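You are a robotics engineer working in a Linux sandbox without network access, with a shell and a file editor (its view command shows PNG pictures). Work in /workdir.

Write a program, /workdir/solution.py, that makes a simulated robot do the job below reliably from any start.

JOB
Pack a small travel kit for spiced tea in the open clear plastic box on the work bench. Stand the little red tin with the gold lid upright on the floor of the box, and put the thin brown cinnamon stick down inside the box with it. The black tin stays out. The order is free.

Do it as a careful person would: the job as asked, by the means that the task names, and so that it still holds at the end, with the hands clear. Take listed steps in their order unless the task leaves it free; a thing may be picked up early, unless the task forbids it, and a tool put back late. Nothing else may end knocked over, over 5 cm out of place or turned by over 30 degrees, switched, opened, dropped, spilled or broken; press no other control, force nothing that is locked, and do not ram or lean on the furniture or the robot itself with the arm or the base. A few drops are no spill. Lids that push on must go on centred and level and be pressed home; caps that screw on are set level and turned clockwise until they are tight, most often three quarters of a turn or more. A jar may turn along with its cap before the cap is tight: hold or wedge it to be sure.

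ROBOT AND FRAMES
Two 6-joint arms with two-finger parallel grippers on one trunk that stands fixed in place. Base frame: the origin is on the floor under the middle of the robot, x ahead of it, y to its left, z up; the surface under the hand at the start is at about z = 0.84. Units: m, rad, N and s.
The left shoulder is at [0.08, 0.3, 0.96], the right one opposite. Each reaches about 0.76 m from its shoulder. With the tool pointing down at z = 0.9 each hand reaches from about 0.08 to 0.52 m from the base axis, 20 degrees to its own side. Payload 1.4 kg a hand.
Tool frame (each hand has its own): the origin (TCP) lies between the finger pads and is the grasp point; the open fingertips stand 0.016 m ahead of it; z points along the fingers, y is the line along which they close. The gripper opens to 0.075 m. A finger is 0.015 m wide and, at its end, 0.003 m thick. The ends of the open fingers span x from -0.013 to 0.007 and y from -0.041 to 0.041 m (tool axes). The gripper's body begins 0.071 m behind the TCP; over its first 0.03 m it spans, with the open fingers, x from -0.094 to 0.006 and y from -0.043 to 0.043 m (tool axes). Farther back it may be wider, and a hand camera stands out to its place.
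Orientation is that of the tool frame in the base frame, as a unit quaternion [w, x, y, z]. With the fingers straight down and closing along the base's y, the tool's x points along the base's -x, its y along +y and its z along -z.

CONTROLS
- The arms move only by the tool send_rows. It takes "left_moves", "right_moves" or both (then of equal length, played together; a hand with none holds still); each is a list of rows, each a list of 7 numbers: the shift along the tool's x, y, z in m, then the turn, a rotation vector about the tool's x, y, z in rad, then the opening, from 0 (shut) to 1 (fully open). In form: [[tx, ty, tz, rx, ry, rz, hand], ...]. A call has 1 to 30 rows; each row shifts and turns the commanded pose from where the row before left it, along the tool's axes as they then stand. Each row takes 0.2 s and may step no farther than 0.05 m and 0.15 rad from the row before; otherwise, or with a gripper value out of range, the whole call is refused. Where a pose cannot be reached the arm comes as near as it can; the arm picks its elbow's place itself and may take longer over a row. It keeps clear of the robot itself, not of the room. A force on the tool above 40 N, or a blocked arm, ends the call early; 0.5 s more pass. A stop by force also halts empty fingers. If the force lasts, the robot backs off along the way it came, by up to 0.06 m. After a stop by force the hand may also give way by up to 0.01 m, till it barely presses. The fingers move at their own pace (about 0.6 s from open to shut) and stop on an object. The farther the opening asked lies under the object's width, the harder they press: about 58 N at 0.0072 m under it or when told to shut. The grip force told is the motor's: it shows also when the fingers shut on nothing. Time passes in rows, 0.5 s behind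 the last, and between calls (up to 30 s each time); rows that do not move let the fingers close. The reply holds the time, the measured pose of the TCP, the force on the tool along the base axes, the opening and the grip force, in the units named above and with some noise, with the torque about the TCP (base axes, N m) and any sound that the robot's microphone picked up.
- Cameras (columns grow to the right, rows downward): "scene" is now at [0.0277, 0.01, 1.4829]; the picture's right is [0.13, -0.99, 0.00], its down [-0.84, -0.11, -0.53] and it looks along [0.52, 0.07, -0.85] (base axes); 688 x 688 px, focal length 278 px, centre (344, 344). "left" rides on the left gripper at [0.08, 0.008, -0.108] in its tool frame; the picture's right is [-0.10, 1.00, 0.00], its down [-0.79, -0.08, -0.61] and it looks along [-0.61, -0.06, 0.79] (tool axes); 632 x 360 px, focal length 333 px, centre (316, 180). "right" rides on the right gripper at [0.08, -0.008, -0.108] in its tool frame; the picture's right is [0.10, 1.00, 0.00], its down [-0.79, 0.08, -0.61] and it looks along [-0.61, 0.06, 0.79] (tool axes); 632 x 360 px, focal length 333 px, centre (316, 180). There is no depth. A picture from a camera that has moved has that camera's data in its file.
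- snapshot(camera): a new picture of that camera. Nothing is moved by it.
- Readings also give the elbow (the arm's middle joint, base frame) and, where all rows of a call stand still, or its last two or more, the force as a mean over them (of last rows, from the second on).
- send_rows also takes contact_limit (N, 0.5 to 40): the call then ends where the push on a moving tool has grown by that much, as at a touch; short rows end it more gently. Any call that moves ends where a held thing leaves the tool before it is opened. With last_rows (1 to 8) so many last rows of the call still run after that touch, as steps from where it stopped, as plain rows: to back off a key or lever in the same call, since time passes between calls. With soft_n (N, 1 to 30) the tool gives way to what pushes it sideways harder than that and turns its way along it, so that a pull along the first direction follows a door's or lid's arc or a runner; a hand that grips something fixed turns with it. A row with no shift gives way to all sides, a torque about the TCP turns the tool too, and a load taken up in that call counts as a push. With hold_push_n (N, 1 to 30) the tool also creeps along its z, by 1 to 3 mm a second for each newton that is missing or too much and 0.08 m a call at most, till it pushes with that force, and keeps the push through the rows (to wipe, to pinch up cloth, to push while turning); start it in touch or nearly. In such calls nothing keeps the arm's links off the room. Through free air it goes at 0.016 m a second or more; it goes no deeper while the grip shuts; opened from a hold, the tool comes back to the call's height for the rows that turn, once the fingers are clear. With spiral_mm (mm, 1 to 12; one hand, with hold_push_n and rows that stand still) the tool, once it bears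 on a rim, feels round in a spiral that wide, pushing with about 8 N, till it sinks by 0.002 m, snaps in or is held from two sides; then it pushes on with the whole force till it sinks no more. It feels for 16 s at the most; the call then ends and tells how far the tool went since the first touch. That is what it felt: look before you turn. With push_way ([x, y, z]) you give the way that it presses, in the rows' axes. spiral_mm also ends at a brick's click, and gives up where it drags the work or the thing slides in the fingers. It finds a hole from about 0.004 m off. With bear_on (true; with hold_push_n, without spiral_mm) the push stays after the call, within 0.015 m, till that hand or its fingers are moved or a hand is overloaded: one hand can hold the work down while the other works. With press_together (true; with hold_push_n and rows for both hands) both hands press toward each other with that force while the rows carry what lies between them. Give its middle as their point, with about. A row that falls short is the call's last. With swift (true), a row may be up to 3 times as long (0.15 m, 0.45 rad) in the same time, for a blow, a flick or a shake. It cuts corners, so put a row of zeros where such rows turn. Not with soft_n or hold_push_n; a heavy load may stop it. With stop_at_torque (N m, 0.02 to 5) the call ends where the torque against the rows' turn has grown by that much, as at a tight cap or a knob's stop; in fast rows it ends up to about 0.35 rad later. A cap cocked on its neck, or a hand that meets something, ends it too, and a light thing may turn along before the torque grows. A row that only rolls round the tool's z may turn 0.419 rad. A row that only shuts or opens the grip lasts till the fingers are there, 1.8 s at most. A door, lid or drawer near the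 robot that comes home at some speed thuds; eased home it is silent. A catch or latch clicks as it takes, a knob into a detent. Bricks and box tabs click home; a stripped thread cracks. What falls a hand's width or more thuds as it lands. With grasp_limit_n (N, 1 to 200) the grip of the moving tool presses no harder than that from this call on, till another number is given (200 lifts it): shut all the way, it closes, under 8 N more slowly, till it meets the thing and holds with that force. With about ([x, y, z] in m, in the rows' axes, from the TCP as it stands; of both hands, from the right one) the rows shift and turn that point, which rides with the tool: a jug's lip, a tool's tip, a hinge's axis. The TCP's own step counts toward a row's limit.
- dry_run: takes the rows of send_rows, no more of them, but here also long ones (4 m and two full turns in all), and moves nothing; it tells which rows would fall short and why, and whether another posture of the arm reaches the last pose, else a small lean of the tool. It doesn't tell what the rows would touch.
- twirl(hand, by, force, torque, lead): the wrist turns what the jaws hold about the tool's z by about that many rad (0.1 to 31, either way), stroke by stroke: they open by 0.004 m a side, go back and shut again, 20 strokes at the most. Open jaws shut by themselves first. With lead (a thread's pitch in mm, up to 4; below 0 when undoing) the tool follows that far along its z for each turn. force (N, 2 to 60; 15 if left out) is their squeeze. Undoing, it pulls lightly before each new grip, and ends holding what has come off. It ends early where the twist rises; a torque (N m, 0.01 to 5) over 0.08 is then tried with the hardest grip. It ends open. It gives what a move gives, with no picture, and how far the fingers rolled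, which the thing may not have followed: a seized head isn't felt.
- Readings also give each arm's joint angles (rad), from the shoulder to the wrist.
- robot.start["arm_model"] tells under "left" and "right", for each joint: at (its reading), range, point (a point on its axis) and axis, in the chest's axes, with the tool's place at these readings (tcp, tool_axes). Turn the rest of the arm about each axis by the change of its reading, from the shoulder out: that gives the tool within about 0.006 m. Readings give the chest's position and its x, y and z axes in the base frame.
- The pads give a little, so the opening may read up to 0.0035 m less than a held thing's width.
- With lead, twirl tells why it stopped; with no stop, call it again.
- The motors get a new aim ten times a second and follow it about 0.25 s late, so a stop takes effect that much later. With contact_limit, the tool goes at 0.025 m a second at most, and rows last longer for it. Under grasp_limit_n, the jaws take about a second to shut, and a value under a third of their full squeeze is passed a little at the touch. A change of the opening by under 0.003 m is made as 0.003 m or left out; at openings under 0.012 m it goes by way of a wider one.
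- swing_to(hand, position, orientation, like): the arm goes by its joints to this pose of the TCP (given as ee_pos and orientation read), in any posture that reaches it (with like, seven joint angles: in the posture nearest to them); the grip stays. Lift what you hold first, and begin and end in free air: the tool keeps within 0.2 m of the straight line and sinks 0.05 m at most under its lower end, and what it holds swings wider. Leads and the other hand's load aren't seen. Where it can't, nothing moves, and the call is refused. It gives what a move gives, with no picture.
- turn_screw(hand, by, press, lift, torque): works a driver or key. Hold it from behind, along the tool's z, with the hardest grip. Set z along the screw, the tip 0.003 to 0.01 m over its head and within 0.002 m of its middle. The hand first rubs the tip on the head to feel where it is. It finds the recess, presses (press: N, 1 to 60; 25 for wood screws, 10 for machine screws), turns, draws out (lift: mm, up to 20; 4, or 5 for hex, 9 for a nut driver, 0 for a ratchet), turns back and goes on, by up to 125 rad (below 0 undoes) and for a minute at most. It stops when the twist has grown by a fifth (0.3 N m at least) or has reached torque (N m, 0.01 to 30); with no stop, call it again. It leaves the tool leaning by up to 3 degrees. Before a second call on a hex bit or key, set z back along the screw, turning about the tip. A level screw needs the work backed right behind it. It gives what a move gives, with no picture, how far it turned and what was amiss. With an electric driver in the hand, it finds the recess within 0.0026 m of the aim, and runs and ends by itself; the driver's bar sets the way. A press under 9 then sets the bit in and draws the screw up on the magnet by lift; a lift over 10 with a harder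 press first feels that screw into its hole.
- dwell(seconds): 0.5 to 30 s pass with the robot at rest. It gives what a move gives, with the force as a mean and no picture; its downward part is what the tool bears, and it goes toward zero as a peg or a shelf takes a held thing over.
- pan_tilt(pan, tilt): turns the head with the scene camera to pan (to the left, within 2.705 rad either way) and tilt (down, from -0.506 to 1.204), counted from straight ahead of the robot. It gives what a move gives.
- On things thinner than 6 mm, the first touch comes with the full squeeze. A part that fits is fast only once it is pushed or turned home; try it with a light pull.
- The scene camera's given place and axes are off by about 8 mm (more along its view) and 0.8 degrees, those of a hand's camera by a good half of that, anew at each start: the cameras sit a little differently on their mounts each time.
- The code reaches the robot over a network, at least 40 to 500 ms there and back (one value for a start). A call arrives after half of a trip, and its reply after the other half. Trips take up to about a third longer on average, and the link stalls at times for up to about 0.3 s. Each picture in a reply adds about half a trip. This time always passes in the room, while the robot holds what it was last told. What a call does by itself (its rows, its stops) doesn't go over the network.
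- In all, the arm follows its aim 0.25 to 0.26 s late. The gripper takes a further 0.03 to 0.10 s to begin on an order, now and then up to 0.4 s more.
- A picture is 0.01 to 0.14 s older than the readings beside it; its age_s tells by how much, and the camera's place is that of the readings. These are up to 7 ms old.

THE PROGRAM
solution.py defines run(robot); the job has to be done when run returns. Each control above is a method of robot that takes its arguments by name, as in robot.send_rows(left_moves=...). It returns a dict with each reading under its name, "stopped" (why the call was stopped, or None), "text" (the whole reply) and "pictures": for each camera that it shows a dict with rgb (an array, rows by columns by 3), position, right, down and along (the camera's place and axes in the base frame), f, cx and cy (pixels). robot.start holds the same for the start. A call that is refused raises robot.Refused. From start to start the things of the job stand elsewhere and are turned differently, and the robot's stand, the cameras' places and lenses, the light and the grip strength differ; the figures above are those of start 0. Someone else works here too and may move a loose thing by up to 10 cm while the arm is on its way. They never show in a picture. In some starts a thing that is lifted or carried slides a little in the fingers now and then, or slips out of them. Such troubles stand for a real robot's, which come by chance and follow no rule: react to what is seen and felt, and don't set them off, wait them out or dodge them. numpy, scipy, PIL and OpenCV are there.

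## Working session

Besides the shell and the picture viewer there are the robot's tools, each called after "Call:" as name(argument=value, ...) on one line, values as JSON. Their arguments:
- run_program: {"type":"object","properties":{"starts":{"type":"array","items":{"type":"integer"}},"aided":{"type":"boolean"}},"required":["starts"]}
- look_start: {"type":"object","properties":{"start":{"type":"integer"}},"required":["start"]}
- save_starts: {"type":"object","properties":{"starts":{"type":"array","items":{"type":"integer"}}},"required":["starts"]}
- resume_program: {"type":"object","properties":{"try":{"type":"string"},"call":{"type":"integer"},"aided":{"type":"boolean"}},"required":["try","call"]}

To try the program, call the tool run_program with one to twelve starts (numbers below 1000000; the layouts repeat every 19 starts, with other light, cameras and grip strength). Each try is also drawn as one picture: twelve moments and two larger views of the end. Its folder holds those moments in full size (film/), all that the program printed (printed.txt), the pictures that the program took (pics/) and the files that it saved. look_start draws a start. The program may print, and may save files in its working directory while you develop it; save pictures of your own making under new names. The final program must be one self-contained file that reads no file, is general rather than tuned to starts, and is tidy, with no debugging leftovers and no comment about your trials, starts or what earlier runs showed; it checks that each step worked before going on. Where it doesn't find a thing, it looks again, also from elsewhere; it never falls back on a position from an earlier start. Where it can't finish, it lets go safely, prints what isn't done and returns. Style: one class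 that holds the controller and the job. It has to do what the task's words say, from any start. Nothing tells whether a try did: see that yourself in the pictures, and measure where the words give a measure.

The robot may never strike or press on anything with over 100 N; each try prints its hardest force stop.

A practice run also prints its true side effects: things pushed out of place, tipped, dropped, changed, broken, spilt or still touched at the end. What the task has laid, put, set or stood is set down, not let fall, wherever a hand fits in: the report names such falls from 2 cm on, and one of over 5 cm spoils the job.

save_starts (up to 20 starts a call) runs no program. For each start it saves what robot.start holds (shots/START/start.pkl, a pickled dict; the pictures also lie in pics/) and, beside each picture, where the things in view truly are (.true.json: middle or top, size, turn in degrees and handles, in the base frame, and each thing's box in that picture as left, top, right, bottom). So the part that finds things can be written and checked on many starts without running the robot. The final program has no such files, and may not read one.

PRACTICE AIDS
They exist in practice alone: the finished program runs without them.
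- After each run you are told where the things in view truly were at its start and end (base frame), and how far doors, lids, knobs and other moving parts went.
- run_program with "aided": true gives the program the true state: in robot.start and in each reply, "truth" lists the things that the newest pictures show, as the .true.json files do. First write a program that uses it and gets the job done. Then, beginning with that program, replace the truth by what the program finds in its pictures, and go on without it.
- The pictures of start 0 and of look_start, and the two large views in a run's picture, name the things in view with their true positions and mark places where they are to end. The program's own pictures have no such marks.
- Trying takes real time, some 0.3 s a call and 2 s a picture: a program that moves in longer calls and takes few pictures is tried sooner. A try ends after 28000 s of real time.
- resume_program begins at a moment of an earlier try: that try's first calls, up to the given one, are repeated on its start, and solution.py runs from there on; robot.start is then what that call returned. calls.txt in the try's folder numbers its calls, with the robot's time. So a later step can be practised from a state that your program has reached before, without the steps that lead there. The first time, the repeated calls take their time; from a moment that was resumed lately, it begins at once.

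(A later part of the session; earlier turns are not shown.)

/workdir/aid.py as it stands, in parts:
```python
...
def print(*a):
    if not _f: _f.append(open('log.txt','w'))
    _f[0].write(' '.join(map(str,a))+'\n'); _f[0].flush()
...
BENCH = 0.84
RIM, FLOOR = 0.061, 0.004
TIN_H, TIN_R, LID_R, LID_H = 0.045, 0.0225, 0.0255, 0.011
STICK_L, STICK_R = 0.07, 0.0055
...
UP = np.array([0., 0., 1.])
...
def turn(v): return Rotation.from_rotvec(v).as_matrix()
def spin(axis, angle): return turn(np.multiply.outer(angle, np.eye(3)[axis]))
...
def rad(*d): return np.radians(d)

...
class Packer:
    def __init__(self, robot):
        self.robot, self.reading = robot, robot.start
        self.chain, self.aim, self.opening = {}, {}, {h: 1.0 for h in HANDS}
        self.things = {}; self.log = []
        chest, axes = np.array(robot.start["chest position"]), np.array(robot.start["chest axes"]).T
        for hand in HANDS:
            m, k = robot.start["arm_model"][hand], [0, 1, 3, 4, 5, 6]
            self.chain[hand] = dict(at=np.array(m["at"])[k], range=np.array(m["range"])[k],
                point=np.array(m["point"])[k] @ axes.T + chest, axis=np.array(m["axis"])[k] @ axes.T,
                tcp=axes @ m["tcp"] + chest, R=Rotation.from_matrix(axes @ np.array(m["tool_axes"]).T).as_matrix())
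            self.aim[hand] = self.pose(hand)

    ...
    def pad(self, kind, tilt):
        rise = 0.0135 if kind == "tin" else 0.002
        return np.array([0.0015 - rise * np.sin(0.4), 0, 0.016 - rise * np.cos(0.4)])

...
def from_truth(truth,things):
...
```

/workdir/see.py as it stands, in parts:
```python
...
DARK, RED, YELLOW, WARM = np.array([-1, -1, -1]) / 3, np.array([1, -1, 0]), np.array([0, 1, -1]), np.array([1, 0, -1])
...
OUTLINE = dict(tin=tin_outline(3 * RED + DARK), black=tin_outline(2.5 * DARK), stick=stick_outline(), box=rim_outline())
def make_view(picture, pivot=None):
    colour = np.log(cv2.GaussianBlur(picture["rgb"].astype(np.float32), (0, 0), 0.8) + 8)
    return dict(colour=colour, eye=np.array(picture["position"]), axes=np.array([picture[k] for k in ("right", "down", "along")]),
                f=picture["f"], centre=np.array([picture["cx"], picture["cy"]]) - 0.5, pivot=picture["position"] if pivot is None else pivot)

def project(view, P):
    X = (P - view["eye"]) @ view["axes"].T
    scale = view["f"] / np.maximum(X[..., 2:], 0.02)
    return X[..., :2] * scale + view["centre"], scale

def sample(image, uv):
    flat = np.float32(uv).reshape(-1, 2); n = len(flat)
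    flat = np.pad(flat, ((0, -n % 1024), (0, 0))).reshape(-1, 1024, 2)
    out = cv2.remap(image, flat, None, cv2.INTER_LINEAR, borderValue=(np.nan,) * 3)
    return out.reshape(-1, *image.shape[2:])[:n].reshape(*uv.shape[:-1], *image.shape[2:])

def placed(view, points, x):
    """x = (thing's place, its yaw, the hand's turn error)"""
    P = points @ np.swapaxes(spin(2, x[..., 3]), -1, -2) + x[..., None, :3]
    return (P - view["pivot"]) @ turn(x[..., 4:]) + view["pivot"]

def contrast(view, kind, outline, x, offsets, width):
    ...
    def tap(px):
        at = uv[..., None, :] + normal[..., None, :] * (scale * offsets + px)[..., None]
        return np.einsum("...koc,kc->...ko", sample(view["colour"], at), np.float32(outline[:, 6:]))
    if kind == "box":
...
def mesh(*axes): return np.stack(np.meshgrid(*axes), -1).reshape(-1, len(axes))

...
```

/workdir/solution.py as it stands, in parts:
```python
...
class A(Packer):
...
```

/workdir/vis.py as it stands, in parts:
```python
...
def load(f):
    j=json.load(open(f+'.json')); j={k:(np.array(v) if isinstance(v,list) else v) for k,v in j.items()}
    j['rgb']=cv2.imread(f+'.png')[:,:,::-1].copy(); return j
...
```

View /workdir/v/a.png

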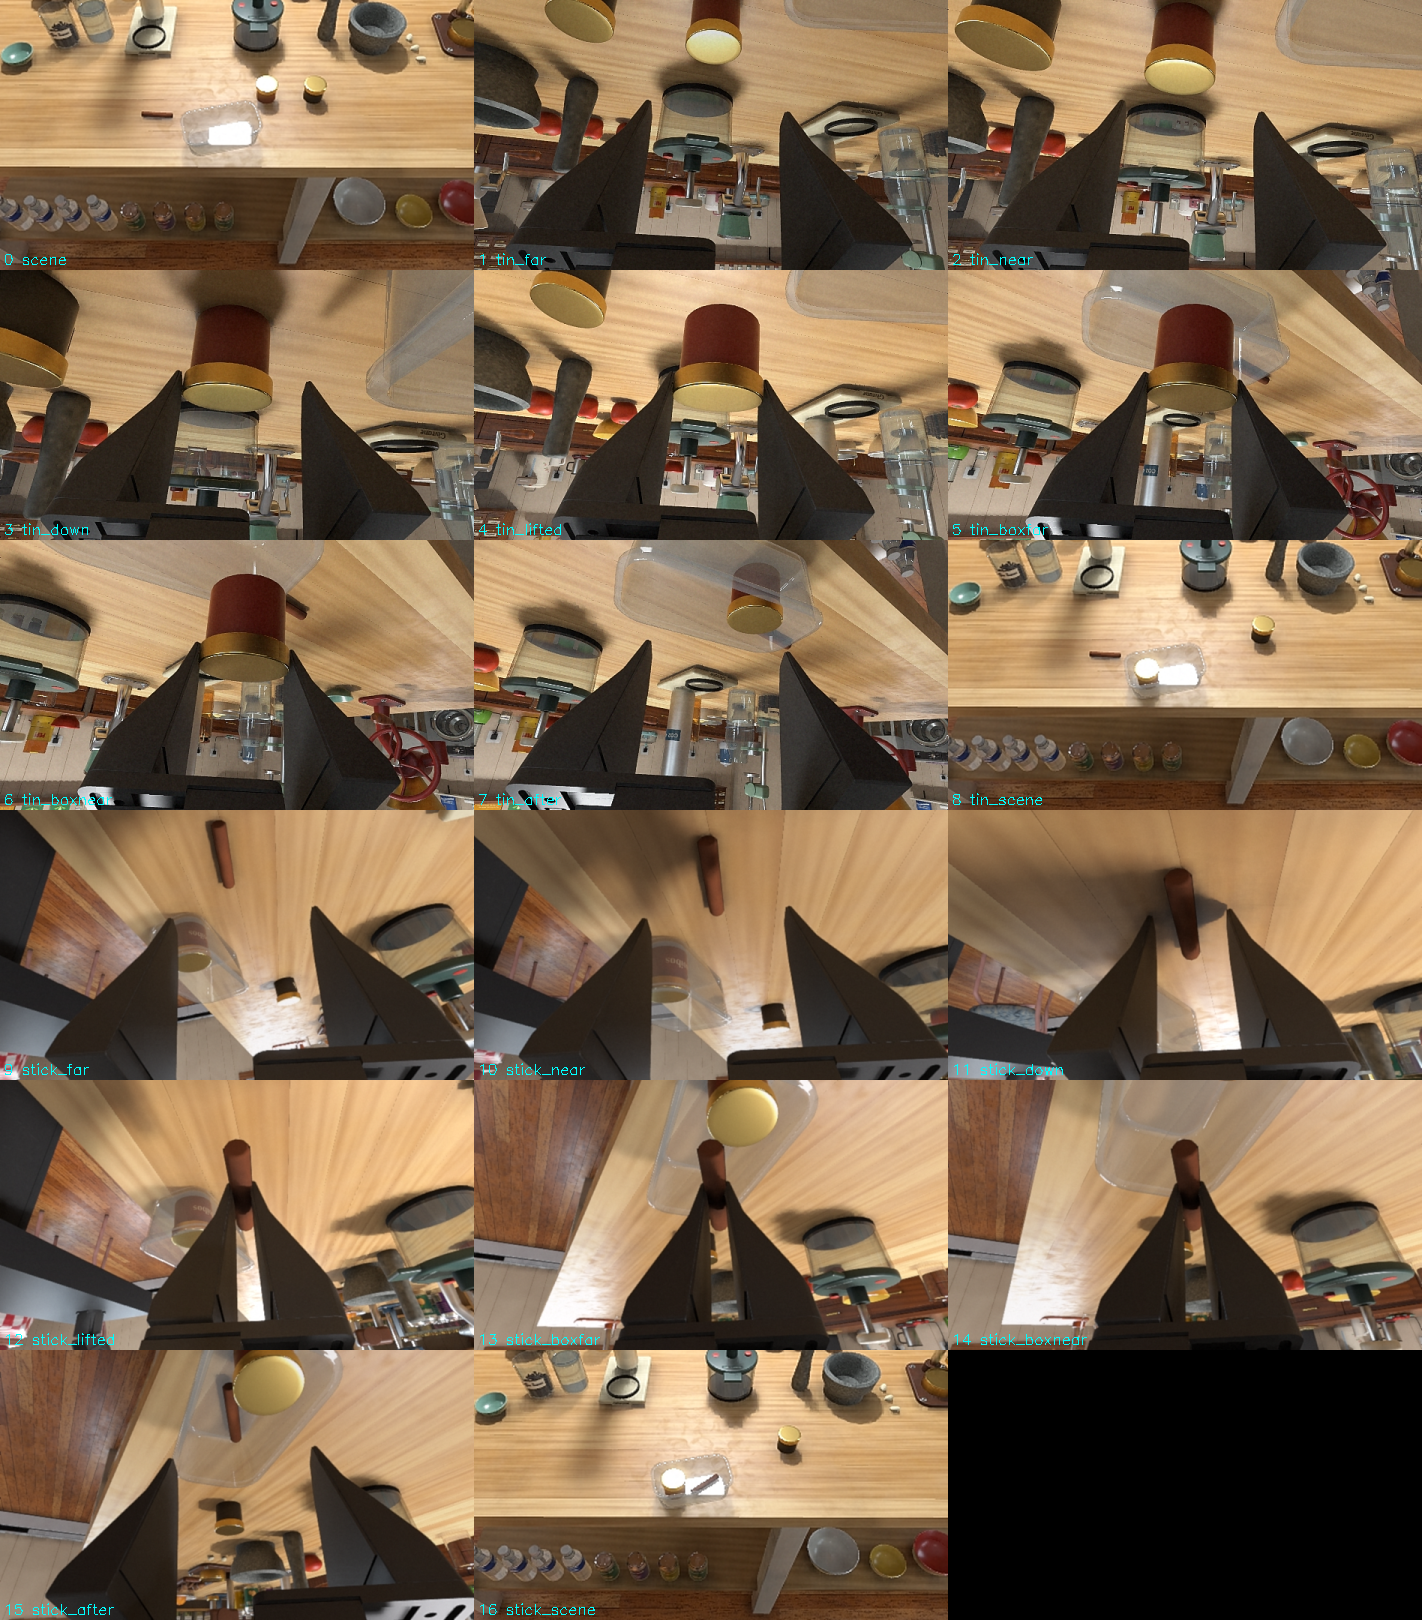

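View /workdir/v/b.png

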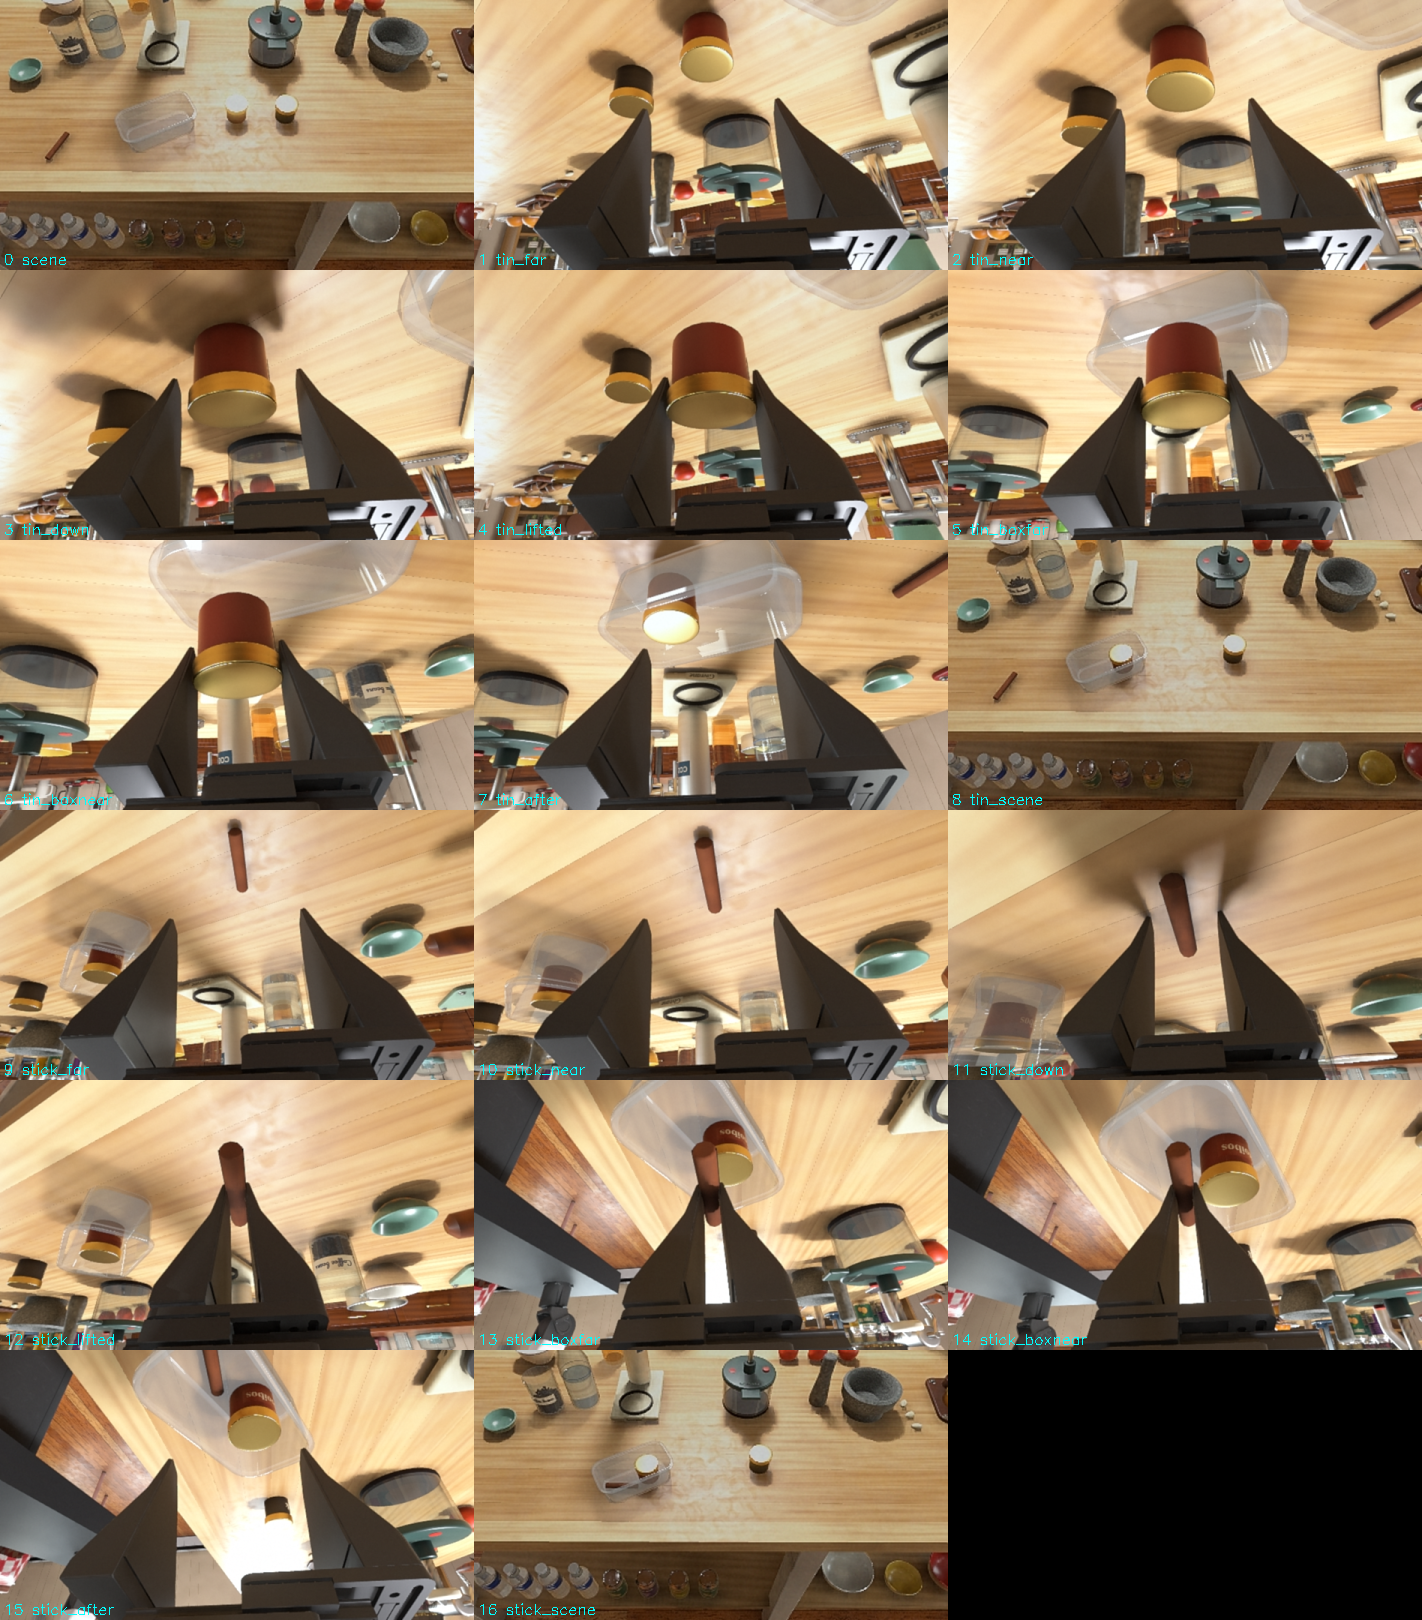

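Call:
save_starts(starts=[19,20,21,22,23,24,25,26,27,28,29,30,31,32,33,34,35,36,37,38])

```text
shots/19: start.pkl, pics/000_scene.true.json, pics/000_right.true.json, pics/000_left.true.json
shots/20: start.pkl, pics/000_scene.true.json, pics/000_right.true.json, pics/000_left.true.json
shots/21: start.pkl, pics/000_scene.true.json, pics/000_right.true.json, pics/000_left.true.json
shots/22: start.pkl, pics/000_scene.true.json, pics/000_right.true.json, pics/000_left.true.json
shots/23: start.pkl, pics/000_scene.true.json, pics/000_right.true.json, pics/000_left.true.json
shots/24: start.pkl, pics/000_scene.true.json, pics/000_right.true.json, pics/000_left.true.json
shots/25: start.pkl, pics/000_scene.true.json, pics/000_right.true.json, pics/000_left.true.json
shots/26: start.pkl, pics/000_scene.true.json, pics/000_right.true.json, pics/000_left.true.json
shots/27: start.pkl, pics/000_scene.true.json, pics/000_right.true.json, pics/000_left.true.json
shots/28: start.pkl, pics/000_scene.true.json, pics/000_right.true.json, pics/000_left.true.json
shots/29: start.pkl, pics/000_scene.true.json, pics/000_right.true.json, pics/000_left.true.json
shots/30: start.pkl, pics/000_scene.true.json, pics/000_right.true.json, pics/000_left.true.json
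shots/31: start.pkl, pics/000_scene.true.json, pics/000_right.true.json, pics/000_left.true.json
shots/32: start.pkl, pics/000_scene.true.json, pics/000_right.true.json, pics/000_left.true.json
shots/33: start.pkl, pics/000_scene.true.json, pics/000_right.true.json, pics/000_left.true.json
shots/34: start.pkl, pics/000_scene.true.json, pics/000_right.true.json, pics/000_left.true.json
shots/35: start.pkl, pics/000_scene.true.json, pics/000_right.true.json, pics/000_left.true.json
shots/36: start.pkl, pics/000_scene.true.json, pics/000_right.true.json, pics/000_left.true.json
shots/37: start.pkl, pics/000_scene.true.json, pics/000_right.true.json, pics/000_left.true.json
shots/38: start.pkl, pics/000_scene.true.json, pics/000_right.true.json, pics/000_left.true.json
```

Call:
save_starts(starts=[39,40,41,42,43,44,45,46,47,48,49,50,51,52,53,54,55,56,57,58])

```text
shots/39: start.pkl, pics/000_scene.true.json, pics/000_right.true.json, pics/000_left.true.json
shots/40: start.pkl, pics/000_scene.true.json, pics/000_right.true.json, pics/000_left.true.json
shots/41: start.pkl, pics/000_scene.true.json, pics/000_right.true.json, pics/000_left.true.json
shots/42: start.pkl, pics/000_scene.true.json, pics/000_right.true.json, pics/000_left.true.json
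shots/43: start.pkl, pics/000_scene.true.json, pics/000_right.true.json, pics/000_left.true.json
shots/44: start.pkl, pics/000_scene.true.json, pics/000_right.true.json, pics/000_left.true.json
shots/45: start.pkl, pics/000_scene.true.json, pics/000_right.true.json, pics/000_left.true.json
shots/46: start.pkl, pics/000_scene.true.json, pics/000_right.true.json, pics/000_left.true.json
shots/47: start.pkl, pics/000_scene.true.json, pics/000_right.true.json, pics/000_left.true.json
shots/48: start.pkl, pics/000_scene.true.json, pics/000_right.true.json, pics/000_left.true.json
shots/49: start.pkl, pics/000_scene.true.json, pics/000_right.true.json, pics/000_left.true.json
shots/50: start.pkl, pics/000_scene.true.json, pics/000_right.true.json, pics/000_left.true.json
shots/51: start.pkl, pics/000_scene.true.json, pics/000_right.true.json, pics/000_left.true.json
shots/52: start.pkl, pics/000_scene.true.json, pics/000_right.true.json, pics/000_left.true.json
shots/53: start.pkl, pics/000_scene.true.json, pics/000_right.true.json, pics/000_left.true.json
shots/54: start.pkl, pics/000_scene.true.json, pics/000_right.true.json, pics/000_left.true.json
shots/55: start.pkl, pics/000_scene.true.json, pics/000_right.true.json, pics/000_left.true.json
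shots/56: start.pkl, pics/000_scene.true.json, pics/000_right.true.json, pics/000_left.true.json
shots/57: start.pkl, pics/000_scene.true.json, pics/000_right.true.json, pics/000_left.true.json
shots/58: start.pkl, pics/000_scene.true.json, pics/000_right.true.json, pics/000_left.true.json
```

Call:
save_starts(starts=[59,60,61,62,63,64,65,66,67,68,69,70,71,72,73,74,75,76,77,78])

```text
shots/59: start.pkl, pics/000_scene.true.json, pics/000_right.true.json, pics/000_left.true.json
shots/60: start.pkl, pics/000_scene.true.json, pics/000_right.true.json, pics/000_left.true.json
shots/61: start.pkl, pics/000_scene.true.json, pics/000_right.true.json, pics/000_left.true.json
shots/62: start.pkl, pics/000_scene.true.json, pics/000_right.true.json, pics/000_left.true.json
shots/63: start.pkl, pics/000_scene.true.json, pics/000_right.true.json, pics/000_left.true.json
shots/64: start.pkl, pics/000_scene.true.json, pics/000_right.true.json, pics/000_left.true.json
shots/65: start.pkl, pics/000_scene.true.json, pics/000_right.true.json, pics/000_left.true.json
shots/66: start.pkl, pics/000_scene.true.json, pics/000_right.true.json, pics/000_left.true.json
shots/67: start.pkl, pics/000_scene.true.json, pics/000_right.true.json, pics/000_left.true.json
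shots/68: start.pkl, pics/000_scene.true.json, pics/000_right.true.json, pics/000_left.true.json
shots/69: start.pkl, pics/000_scene.true.json, pics/000_right.true.json, pics/000_left.true.json
shots/70: start.pkl, pics/000_scene.true.json, pics/000_right.true.json, pics/000_left.true.json
shots/71: start.pkl, pics/000_scene.true.json, pics/000_right.true.json, pics/000_left.true.json
shots/72: start.pkl, pics/000_scene.true.json, pics/000_right.true.json, pics/000_left.true.json
shots/73: start.pkl, pics/000_scene.true.json, pics/000_right.true.json, pics/000_left.true.json
shots/74: start.pkl, pics/000_scene.true.json, pics/000_right.true.json, pics/000_left.true.json
shots/75: start.pkl, pics/000_scene.true.json, pics/000_right.true.json, pics/000_left.true.json
shots/76: start.pkl, pics/000_scene.true.json, pics/000_right.true.json, pics/000_left.true.json
shots/77: start.pkl, pics/000_scene.true.json, pics/000_right.true.json, pics/000_left.true.json
shots/78: start.pkl, pics/000_scene.true.json, pics/000_right.true.json, pics/000_left.true.json
```

```bash
cd /workdir && cat > data.py <<'E'
import pickle,glob,json,numpy as np
from aid import from_truth
def shots(ns=None):
    out=[]
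    for n in (ns if ns is not None else sorted(int(p.split('/')[1]) for p in glob.glob('shots/*'))):
        s=pickle.load(open(f'shots/{n}/start.pkl','rb'))
        T=from_truth(json.load(open(f'shots/{n}/pics/000_scene.true.json')),{})
        out.append(dict(name=f's{n}',pic=s['pictures']['scene'],truth=T,start=s,tag='shot',cam='scene'))
    return out
def logs(pat='runs/*',tags=None):
    out=[]
    for f in sorted(glob.glob(pat+'/log.pkl')):
        D=pickle.load(open(f,'rb'))
        for i,e in enumerate(D['log']):
            if 'pic' in e and (tags is None or e['tag'] in tags): out.append(dict(e,name=f.split('/')[1].replace('start','')+':'+str(i),start=D['start']))
    return out
E
cat > t8.py <<'E'
from see import *
from data import *
import sys
ims=[]
for e in shots()[int(sys.argv[1]):int(sys.argv[2])]:
    v=make_view(e['pic']); T=e['truth']['box']
    u=project(v,T['at'][None]+[0,0,.04])[0][0].astype(int)
    rgb=e['pic']['rgb'][u[1]-32:u[1]+32,u[0]-44:u[0]+44]
    c=v['colour'][u[1]-32:u[1]+32,u[0]-44:u[0]+44]
    w=c[...,0]-c[...,2]; w=np.uint8(np.clip((w-np.median(w))*500+150,0,255))
    im=cv2.resize(np.vstack([rgb[...,::-1],np.dstack([w]*3)]),None,fx=2,fy=2,interpolation=cv2.INTER_CUBIC)
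    cv2.putText(im,e['name'],(2,12),0,.4,(255,0,0),1); ims.append(im)
cv2.imwrite('v/a.png',np.vstack([np.hstack(ims[i:i+8]) for i in range(0,len(ims),8)]))
E
python t8.py 19 59
```

```text
(no output)
```

View /workdir/v/a.png

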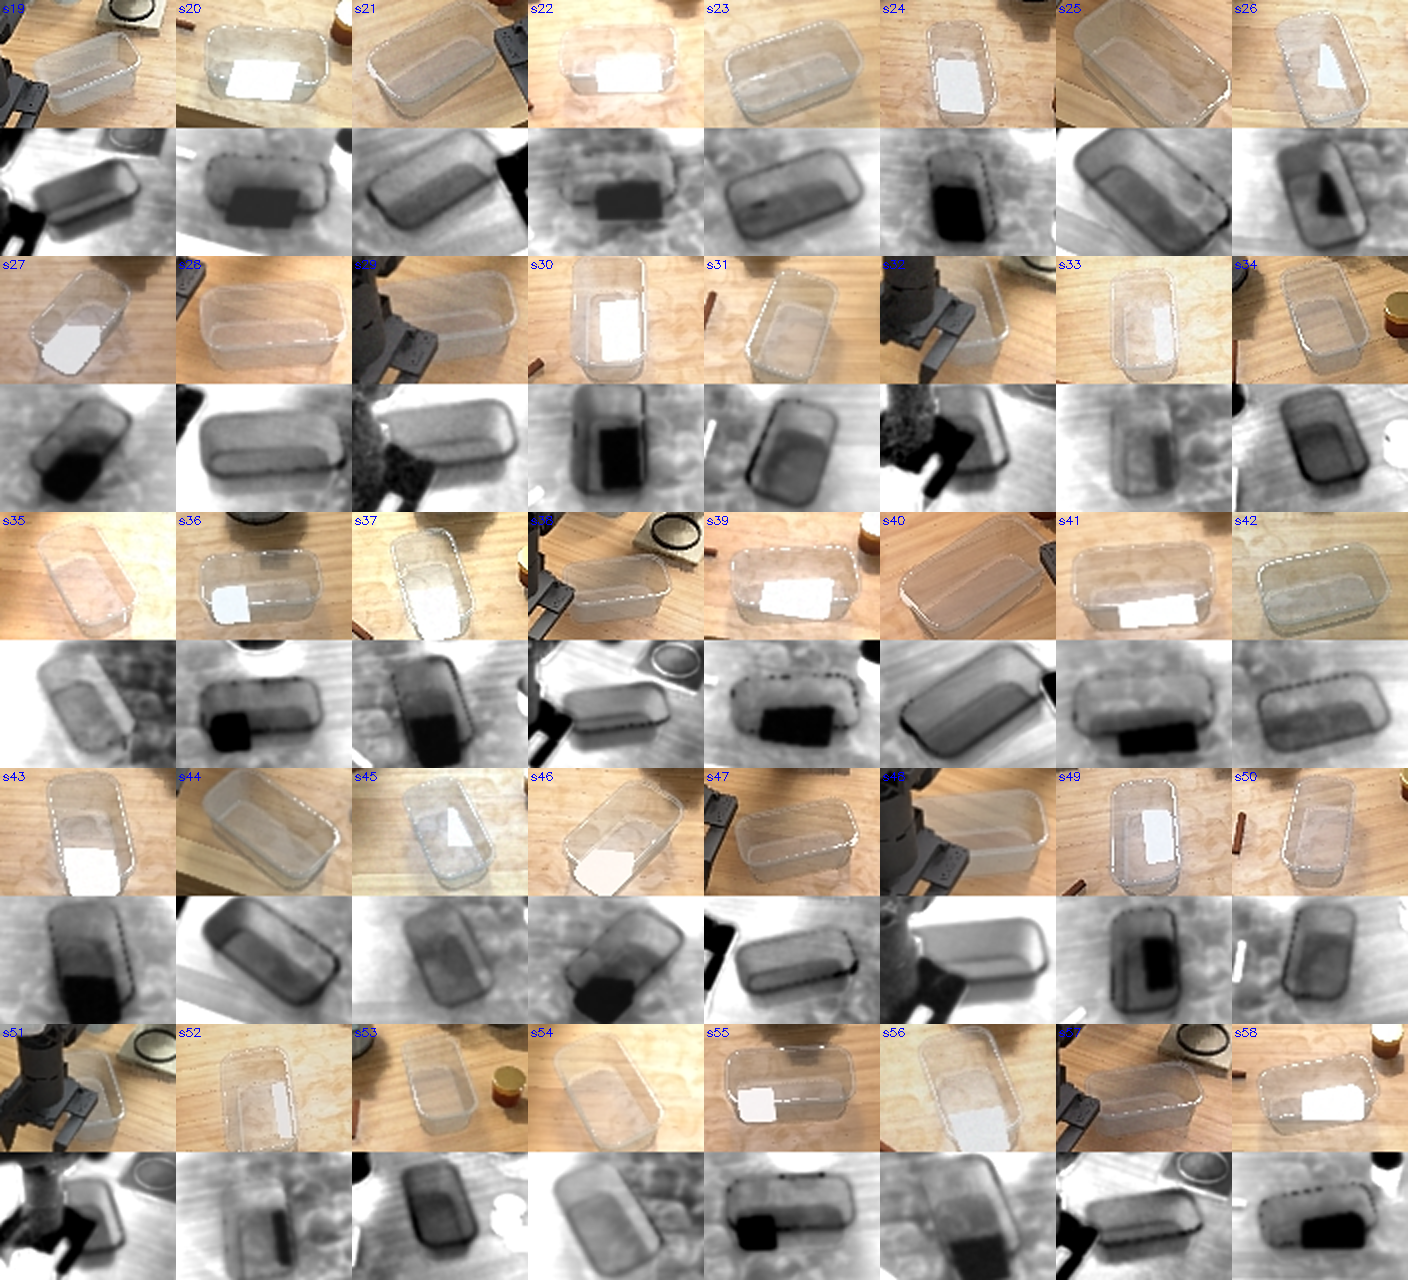

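```bash
cd /workdir && cat > t9.py <<'E'
from see import *
from data import *
np.set_printoptions(precision=2,suppress=True,linewidth=170)
D=shots()+logs(tags=['scene'])
O=OUTLINE['box']
def prof(v,x,px,O=O):
    uv,scale=project(v,placed(v,O[:,:3],x))
    al=project(v,placed(v,O[:,:3]+1e-3*O[:,3:6],x))[0]-uv
    n=al[...,::-1]*[-1,1]/np.linalg.norm(al,axis=-1,keepdims=True)
    return sample(v['colour'],uv[...,None,:]+n[...,None,:]*np.array(px)[:,None])
X=[];P=[];N=[];rng=np.random.default_rng(0)
for e in D:
    v=make_view(e['pic']); v['colour']=np.log(cv2.GaussianBlur(e['pic']['rgb'].astype(np.float32),(0,0),0.5)+8); T=e['truth']['box']
    g=np.arange(-.024,.0241,.001)
    tr=mesh(g,g,0,rad(-1,0,1),0,0,0)+np.r_[T['at'],T['yaw'],0,0,0]
    p=prof(v,tr,[-2,0,2])@np.float32([-1,0,1])
    s=np.clip(20*(p[...,1]-.5*(p[...,0]+p[...,2])),-.5,1).mean(-1)
    x=tr[s.argmax()]; X.append(x); e['x']=x
    print(e['name'],(x[:2]-T['at'][:2])*1e3,round(float(s.max()),2),end='; ')
    if s.max()>0.4: P.append(prof(v,x,np.arange(-5,6)))
    tr=np.c_[rng.uniform(.42,.58,30),rng.uniform(-.2,.2,30),np.full(30,BENCH),rng.uniform(0,3,30),np.zeros((30,3))]
    N.append(prof(v,tr,np.arange(-5,6)).reshape(-1,11,3))
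pickle.dump({e['name']:e['x'] for e in D},open('boxx.pkl','wb'))
P=np.concatenate(P);N=np.concatenate(N)
print()
Q=P-P[:,-1:]
print('median profile');print(np.median(Q,0).T*100)
def feat(A): return (A-A.mean(1,keepdims=True))
for k in (2,3):
  for nm,f in (('valley',lambda A:A[:,5]-.5*(A[:,5-k]+A[:,5+k])),('step',lambda A:A[:,5-k]-A[:,5+k])):
    a,b=f(P),f(N); a=a[np.abs(a).max(1)<.3]; b=b[np.abs(b).max(1)<.1]
    w=np.linalg.solve(np.cov(b.T),np.median(a,0)); print(k,nm,np.median(a,0)*100,w/np.abs(w).max(),'snr',np.median(a@w)/(b@w).std(),'warm snr',np.median(a@WARM)/(b@WARM).std())
E
python t9.py
```

```text
s0 [9. 0.] 0.91; s1 [-5.  0.] 0.48; s2 [-3.  6.] 0.88; s3 [  4. -17.] 0.55; s4 [2. 1.] 0.92; s5 [-23. -11.] 0.43; s6 [  1. -12.] 0.98; s7 [-3. -3.] 0.82; s8 [19. -3.] 0.72; s9 [-13.  -2.] 0.59; s10 [-13.   6.] 0.68; s11 [9. 6.] 0.8; s12 [-11.  -2.] 0.7; s13 [ 6. -2.] 0.62; s14 [-16.  18.] 0.78; s15 [ 2. -7.] 0.96; s16 [-12.   0.] 0.79; s17 [11.  4.] 0.71; s18 [10. 14.] 0.73; s19 [-8. -1.] 0.94; s20 [4. 3.] 0.61; s21 [14. -2.] 0.91; s22 [16. -4.] 0.42; s23 [-8.  2.] 0.86; s24 [-10.  13.] 0.52; s25 [-3. -4.] 0.97; s26 [-10.   0.] 0.86; s27 [ 4. 10.] 0.59; s28 [-3. -7.] 0.8; s29 [6. 1.] 0.73; s30 [9. 7.] 0.65; s31 [-11.   4.] 0.91; s32 [20. 13.] 0.76; s33 [-2. -1.] 0.52; s34 [ 7. -5.] 0.98; s35 [-2.  2.] 0.85; s36 [-14.   8.] 0.82; s37 [-8. 12.] 0.75; s38 [-22.  -4.] 0.7; s39 [22.  4.] 0.39; s40 [-8. -7.] 0.92; s41 [-7.  5.] 0.32; s42 [-17.   0.] 0.98; s43 [-4. -1.] 0.65; s44 [ 9. -2.] 0.95; s45 [ 4. -8.] 0.7; s46 [-5. -7.] 0.66; s47 [-11.  -7.] 0.84; s48 [ 1. -5.] 0.71; s49 [-6. -1.] 0.8; s50 [10. -2.] 0.92; s51 [-8. -5.] 0.66; s52 [-21.   8.] 0.48; s53 [15. -1.] 0.95; s54 [-8. 11.] 0.89; s55 [12.  4.] 0.79; s56 [-3. -2.] 0.54; s57 [-16.  -2.] 0.95; s58 [-6.  4.] 0.73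; s59 [-3. -5.] 0.95; s60 [-4.  5.] 0.67; s61 [  5. -18.] 0.86; s62 [-2. -2.] 0.61; s63 [  0. -10.] 0.99; s64 [3. 0.] 0.94; s65 [-5. -1.] 0.54; s66 [ 0. -1.] 0.88; s67 [ 2. -6.] 0.7; s68 [4. 8.] 0.64; s69 [0. 9.] 0.74; s70 [ 4. -3.] 0.73; s71 [ 4. -5.] 0.87; s72 [-7.  5.] 0.87; s73 [ -6. -14.] 0.71; s74 [-8.  5.] 0.61; s75 [-2. -7.] 0.77; s76 [-12.   7.] 0.92; s77 [4. 7.] 0.62; s78 [ 0. -4.] 0.86; 006_2:0 [-3.  7.] 0.93; 007_0:0 [10. -2.] 0.99; 007_1:0 [-5. -2.] 0.47; 007_13:0 [ 0. -6.] 1.0; 007_16:0 [-12.   0.] 0.8; 007_17:0 [11.  5.] 0.72; 007_5:0 [-22. -10.] 0.46; 007_7:0 [-6. -1.] 0.82; 007_9:0 [-6. -2.] 0.62; 
median profile
[[-7.43 -7.38 -7.58 -7.27 -4.13 -3.58 -4.46 -1.67 -0.2   0.    0.  ]
 [-4.16 -4.31 -4.27 -2.92  0.69  1.07 -0.99 -0.21  0.31  0.14  0.  ]
 [ 2.17  2.19  2.55  4.69 10.39 10.21  4.26  2.51  1.49  0.51  0.  ]]
2 valley [0.29 2.2  5.13] [-1.   -0.18  0.92] snr 3.2970350513743143 warm snr -3.00277284804038
2 step [-6.59 -4.34  0.14] [-1.   -0.11  0.57] snr 3.809930122522819 warm snr -1.9421457266151783
3 valley [-0.06  2.46  6.71] [-0.73 -0.5   1.  ] snr 3.6057785805149654 warm snr -3.329785449435797
3 step [-9.31 -6.75 -0.52] [-1.   -0.23  0.61] snr 4.294526482683458 warm snr -2.039930422888041
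```

```bash
cd /workdir && cat > see2.py <<'E'
import cv2, numpy as np
from aid import turn, spin, rotvec, grid, rad, BENCH, RIM, FLOOR, TIN_H, TIN_R, LID_R, LID_H, STICK_L, STICK_R, UP
from scipy.spatial.transform import Rotation

# Colour contrasts, as weights on log R, G, B.
DARK, RED, WARM, HAZE = np.array([-1, -1, -1]) / 3, np.array([1, -1, 0]), np.array([1, 0, -1]), np.array([-1, -0.2, 0.8])

def edge(points, contrast, band=0.0):
    points = np.asarray(points, float)
    along = np.diff(points, axis=0)
    return np.c_[points[:-1] + along / 2, along / np.linalg.norm(along, axis=1)[:, None], np.tile([*contrast, band], (len(along), 1))]

def arc(radius, z, a0, a1, n):
    a = np.radians(np.linspace(a0, a1, n + 1))
    return np.c_[radius * np.cos(a), radius * np.sin(a), z + 0 * a]

def line(a, b, n): return np.linspace(a, b, n + 1)

def tin_outline(body):
    skirt = TIN_H - LID_H
    parts = [edge(arc(TIN_R, 0, 100, 260, 12), body), edge(arc(LID_R, skirt, 110, 250, 10), [0, 4, 0]),
             edge(arc(LID_R, TIN_H, 110, 250, 8), -4 * WARM), edge(arc(LID_R, TIN_H, -90, 90, 14), -18 * RED)]
    for s in (1, -1):
        parts += [edge(line([-0.002, s * TIN_R, 0.018], [-0.002, s * TIN_R, 0], 5)[::s], body),
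                  edge(line([-0.003, s * LID_R, TIN_H], [-0.003, s * LID_R, skirt], 3)[::s], 5 * WARM)]
    return np.vstack(parts)

def stick_outline():
    r, half, brown = 0.0052, STICK_L / 2, 5 * RED + DARK
    cap = arc(r, 0, -60, 60, 4)
    return np.vstack([edge(line([half, r, 0], [-half, r, 0], 10), brown), edge(line([-half, -r, 0], [half, -r, 0], 10), brown),
        edge(np.c_[[half] * 5, cap[:, 1], cap[:, 0]], brown), edge(np.c_[[-half] * 5, -cap[:, 1], -cap[:, 0]], brown)])

def rounded(a, b, r, z, n):
    a, b = a - r, b - r
    half = np.vstack([line([a + r, -b, z], [a + r, b, z], 2 * n)[:-1], arc(r, z, 0, 90, n + 1)[:-1] + [a, b, 0],
                      line([a, b + r, z], [-a, b + r, z], 4 * n)[:-1], arc(r, z, 90, 180, n + 1)[:-1] + [-a, b, 0]])
    return np.vstack([half, half * [-1, -1, 1], half[:1]])

def box_outline():
    return np.vstack([edge(rounded(0.078, 0.042, 0.019, RIM - 0.0015, 4), 22 * HAZE, 0.003),
        edge(rounded(0.080, 0.044, 0.021, RIM - 0.0015, 2), 14 * HAZE), edge(rounded(0.071, 0.035, 0.014, 0.002, 2), 14 * HAZE)])

OUTLINE = dict(tin=tin_outline(3 * RED + DARK), black=tin_outline(2.5 * DARK), stick=stick_outline(), box=box_outline())

def make_view(picture, pivot=None):
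    colour = np.log(cv2.GaussianBlur(picture["rgb"].astype(np.float32), (0, 0), 0.7) + 8)
    return dict(colour=colour, eye=np.array(picture["position"]), axes=np.array([picture[k] for k in ("right", "down", "along")]),
                f=picture["f"], centre=np.array([picture["cx"], picture["cy"]]) - 0.5, pivot=np.array(picture["position"]) if pivot is None else pivot)

def project(view, P):
    X = (P - view["eye"]) @ view["axes"].T
    scale = view["f"] / np.maximum(X[..., 2:], 0.02)
    return X[..., :2] * scale + view["centre"], scale

def sample(image, uv):
    flat = np.float32(uv).reshape(-1, 2); n = len(flat)
    flat = np.pad(flat, ((0, -n % 1024), (0, 0))).reshape(-1, 1024, 2)
    out = cv2.remap(image, flat, None, cv2.INTER_LINEAR, borderValue=(np.nan,) * 3)
    return out.reshape(-1, *image.shape[2:])[:n].reshape(*uv.shape[:-1], *image.shape[2:])

def placed(view, points, x):
    P = points @ np.swapaxes(spin(2, x[..., 3]), -1, -2) + x[..., None, :3]
    return (P - view["pivot"]) @ turn(x[..., 4:]) + view["pivot"]

def contrast(view, outline, x, offsets, width):
    uv, scale = project(view, placed(view, outline[:, :3], x))
    along = project(view, placed(view, outline[:, :3] + 1e-3 * outline[:, 3:6], x))[0] - uv
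    normal = along[..., ::-1] * [-1, 1] / np.linalg.norm(along, axis=-1, keepdims=True)
    band = outline[:, 9:]
    side = np.maximum(scale * width, 1.2) + scale * band
    def tap(px):
        at = uv[..., None, :] + normal[..., None, :] * (scale * offsets + px)[..., None]
        return np.einsum("...koc,kc->...ko", sample(view["colour"], at), np.float32(outline[:, 6:9]))
    inner, outer = tap(-side), tap(side)
    value = np.where(band > 0, tap(0) - (inner + outer) / 2, inner - outer) if band.any() else inner - outer
    if "hidden" in view: value[~(sample(view["hidden"], uv) < 0.5)] = np.nan
    return value, uv, normal, scale

def support(view, outline, x, width):
    value = np.clip(contrast(view, outline, x, np.zeros(1), width)[0][..., 0], -0.6, 1)
    return np.nansum(value, -1) / np.maximum(np.isfinite(value).sum(-1), 0.4 * len(outline))

def facing(view, kind, x):
    away = np.arctan2(*(x[..., :2] - view["eye"][:2]).T[::-1])
    x = x.copy()
    if kind in ("tin", "black"): x[..., 3] = away
    elif kind == "stick": x[..., 3] += np.pi * (np.cos(x[..., 3] - away) < 0)
    return x

def fit(view, outline, x, prior, sigma, reaches):
    for reach in reaches:
        offsets = np.linspace(-reach, reach, 25)
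        value, uv, normal, scale = contrast(view, outline, x, offsets, max(0.0012, reach / 5))
        value = np.nan_to_num(value, nan=-1)
        best = (np.sqrt(np.maximum(value, 0)) * (1 - 0.4 * (offsets / reach) ** 2)).argmax(1)
        weight = np.clip(value[np.arange(len(best)), best], 0, 1)
        target = uv + normal * scale * offsets[best, None]
        noise = np.maximum(reach / 4, 0.5 / scale[:, 0]) * scale[:, 0]
        for _ in range(4):
            tries = x + np.vstack([np.zeros(7), 1e-5 * np.eye(7)])
            miss = ((project(view, placed(view, outline[:, :3], tries))[0] - target) * normal).sum(-1) / noise
            J, w = (miss[1:] - miss[0]) / 1e-5, weight / (1 + miss[0] ** 2)
            H = (J * w) @ J.T + np.diag(sigma ** -2.)
            x = x - np.linalg.solve(H, (J * w) @ miss[0] + (x - prior) * sigma ** -2.)
    return x, float(support(view, outline, x, 0.0015)), np.sqrt(np.diag(np.linalg.inv(H)))

def mesh(*axes): return np.stack(np.meshgrid(*axes), -1).reshape(-1, len(axes))

def best(view, kind, outline, tries, width, count, apart):
    tries = facing(view, kind, tries)
    score = np.concatenate([support(view, outline, x, width) for x in np.array_split(tries, len(tries) // 2000 + 1)])
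    found = []
    while len(found) < count and score.max() > -1:
        found.append(tries[score.argmax()])
        score[np.linalg.norm(tries[:, :2] - found[-1][:2], axis=1) < apart] = -1
    return found

def scan(view, kind):
    O = OUTLINE[kind]
    step, turn_step = dict(box=(0.012, 15), stick=(0.007, 15)).get(kind, (0.006, 180))
    z = BENCH + STICK_R * (kind == "stick")
    tries = mesh(np.arange(0.3, 0.74, step), np.arange(-0.62, 0.62, step), z, rad(*range(0, 180, turn_step)), 0, 0, 0)
    coarse = O[O[:, 9] == 0][::2]
    out = []
    near = np.linspace(-step, step, 7)
    for x in best(view, kind, coarse, tries, step * 0.7, 24, 0.015):
        x = best(view, kind, O, x + mesh(near, near, 0, np.radians(np.linspace(-turn_step, turn_step, 9 if turn_step < 180 else 1)), 0, 0, 0), 0.002, 1, 0)[0]
        out.append(fit(view, O, x, x, np.array([.02, .02, .002, 1e-3 if turn_step == 180 else 0.3, 1e-3, 1e-3, 1e-3]), (0.005, 0.004)))
    out.sort(key=lambda r: -r[1])
    return [r for i, r in enumerate(out) if all(np.linalg.norm(r[0][:2] - o[0][:2]) > 0.03 for o in out[:i])]

def show(im, view, outline, x, s=1, col=(0, 255, 0)):
    uv = project(view, placed(view, outline[:, :3], x))[0]
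    for u in uv: cv2.circle(im, tuple(np.int32(((u + .5) * s - .5) * 16)), 16, col, -1, cv2.LINE_AA, 4)
E
cat > t10.py <<'E'
from see2 import *
from data import *
import time,sys
from multiprocessing import Pool
k=sys.argv[1]
D=shots()+logs(tags=['scene','tin_scene','stick_scene'])
def f(i):
    e=D[i]; v=make_view(e['pic']); t=time.time(); r=scan(v,k); T=e['truth'].get(k)
    if T is None: return e['name']+' -'
    d=[np.linalg.norm(x[0][:2]-T['at'][:2]) for x in r]; j=int(np.argmin(d))
    dy=(np.degrees(r[j][0][3]-T['yaw'])+90)%180-90 if k in('stick','box') else 0
    other=max([x[1] for x,dd in zip(r,d) if dd>0.035])
    return f"{e['name']} {'' if d[0]<.035 else 'MISS '}{d[j]*1e3:.0f} {dy:.0f}° {r[j][1]:.2f}/{other:.2f}"
if __name__=='__main__':
    cv2.setNumThreads(1); t=time.time()
    print('; '.join(Pool(2).map(f,range(len(D))))); print((time.time()-t)*2/len(D))
E
OMP_NUM_THREADS=1 python t10.py box
```

```text
s0 MISS 144 -65° 0.43/0.56; s1 1 1° 0.63/0.57; s2 7 1° 0.84/0.57; s3 17 -2° 0.55/0.54; s4 3 1° 0.81/0.60; s5 16 -0° 0.68/0.57; s6 13 -1° 0.83/0.59; s7 5 0° 0.80/0.54; s8 17 5° 0.62/0.49; s9 13 -0° 0.56/0.48; s10 MISS 100 -82° 0.48/0.51; s11 9 0° 0.74/0.65; s12 13 -1° 0.76/0.56; s13 MISS 58 48° 0.48/0.53; s14 24 2° 0.76/0.58; s15 5 -1° 0.85/0.51; s16 10 -0° 0.87/0.53; s17 14 -3° 0.64/0.54; s18 17 -0° 0.69/0.61; s19 MISS 167 73° 0.46/0.49; s20 4 1° 0.55/0.47; s21 10 -0° 0.83/0.67; s22 MISS 10 -35° 0.26/0.47; s23 8 0° 0.83/0.65; s24 18 0° 0.64/0.62; s25 8 -0° 0.85/0.56; s26 10 -1° 0.79/0.56; s27 MISS 216 17° 0.60/0.60; s28 7 2° 0.70/0.56; s29 MISS 6 1° 0.50/0.55; s30 7 2° 0.61/0.50; s31 12 -1° 0.84/0.59; s32 MISS 56 44° 0.45/0.71; s33 MISS 4 1° 0.49/0.54; s34 5 -1° 0.82/0.59; s35 MISS 238 -20° 0.47/0.48; s36 17 -1° 0.72/0.65; s37 15 -0° 0.65/0.55; s38 19 3°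 0.61/0.54; s39 6 1° 0.63/0.53; s40 11 -1° 0.85/0.66; s41 MISS 5 1° 0.56/0.56; s42 19 0° 0.87/0.62; s43 5 -1° 0.70/0.56; s44 9 -1° 0.82/0.55; s45 9 -2° 0.66/0.60; s46 9 -1° 0.60/0.54; s47 13 1° 0.83/0.57; s48 MISS 112 89° 0.42/0.57; s49 6 -0° 0.75/0.54; s50 8 -1° 0.80/0.49; s51 MISS 35 -87° 0.44/0.56; s52 24 1° 0.53/0.50; s53 13 -0° 0.80/0.61; s54 14 -1° 0.74/0.56; s55 11 1° 0.75/0.60; s56 2 -1° 0.58/0.49; s57 MISS 111 56° 0.38/0.58; s58 8 2° 0.70/0.54; s59 7 1° 0.82/0.59; s60 9 1° 0.70/0.58; s61 17 0° 0.76/0.51; s62 1 -0° 0.72/0.53; s63 10 -1° 0.86/0.53; s64 2 -0° 0.85/0.66; s65 3 1° 0.60/0.55; s66 2 -1° 0.74/0.57; s67 MISS 80 -83° 0.46/0.51; s68 8 1° 0.71/0.67; s69 9 -1° 0.78/0.55; s70 MISS 39 -72° 0.42/0.54; s71 6 2° 0.69/0.56; s72 9 -1° 0.84/0.63; s73 13 -0° 0.88/0.65; s74 10 0° 0.71/0.56; s75 8 -1° 0.75/0.50; s76 MISS 129 -13° 0.33/0.59; s77 8 1° 0.60/0.47; s78 5 1° 0.85/0.54; 006_2:0 7 2° 0.90/0.57; 006_2:11 6 1° 0.87/0.57; 006_2:22 6 1° 0.82/0.54; 007_0:0 9 2° 0.75/0.49; 007_0:8 12 2° 0.80/0.47; 007_0:16 12 0° 0.81/0.49; 007_1:0 2 1° 0.68/0.40; 007_1:8 2 1° 0.68/0.56; 007_1:16 2 0° 0.73/0.58; 007_13:0 7 -0° 0.88/0.54; 007_13:8 7 -1° 0.83/0.55; 007_13:16 5 0° 0.81/0.54; 007_16:0 9 0° 0.89/0.63; 007_16:8 10 0° 0.86/0.62; 007_16:16 9 0° 0.87/0.64; 007_17:0 12 -1° 0.68/0.54; 007_17:8 14 -1° 0.63/0.53; 007_17:16 16 -4° 0.67/0.51; 007_5:0 17 -0° 0.64/0.58; 007_5:8 17 0° 0.71/0.58; 007_5:16 16 1° 0.71/0.59; 007_7:0 6 0° 0.80/0.56; 007_7:8 5 1° 0.79/0.54; 007_7:16 6 1° 0.75/0.56; 007_9:0 3 -0° 0.67/0.53; 007_9:8 3 -1° 0.65/0.54; 007_9:16 3 1° 0.62/0.54
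0.7602065914082077
```

```bash
cd /workdir && cat > t11.py <<'E'
from see2 import *
from data import *
import sys
k=sys.argv[1]
D={e['name']:e for e in shots()+logs(tags=['scene','tin_scene','stick_scene'])}
ims=[]
for n in sys.argv[2:]:
    e=D[n]; v=make_view(e['pic']); r=scan(v,k)
    im=cv2.resize(e['pic']['rgb'][...,::-1],None,fx=1.5,fy=1.5,interpolation=cv2.INTER_CUBIC)
    for x,s,_ in r[:5]:
        show(im,v,OUTLINE[k][::2],x,1.5); u=project(v,x[None,:3])[0][0]*1.5
        cv2.putText(im,f'{s:.2f}',tuple(np.int32(u)),0,.5,(255,0,0),1)
    c=project(v,np.array([[.52,0,.84]]))[0][0]*1.5; c=c.astype(int)
    im=np.pad(im,((200,200),(200,200),(0,0)))[c[1]+200-170:c[1]+200+150,c[0]+200-350:c[0]+200+350].copy(); cv2.putText(im,n,(3,14),0,.5,(255,255,0),1); ims.append(im)
cv2.imwrite('v/a.png',np.vstack([np.hstack(ims[i:i+2]) for i in range(0,len(ims),2)]))
E
python t11.py box s22 s27 s35 s76 007_5:0 007_16:0
```

```text
(no output)
```

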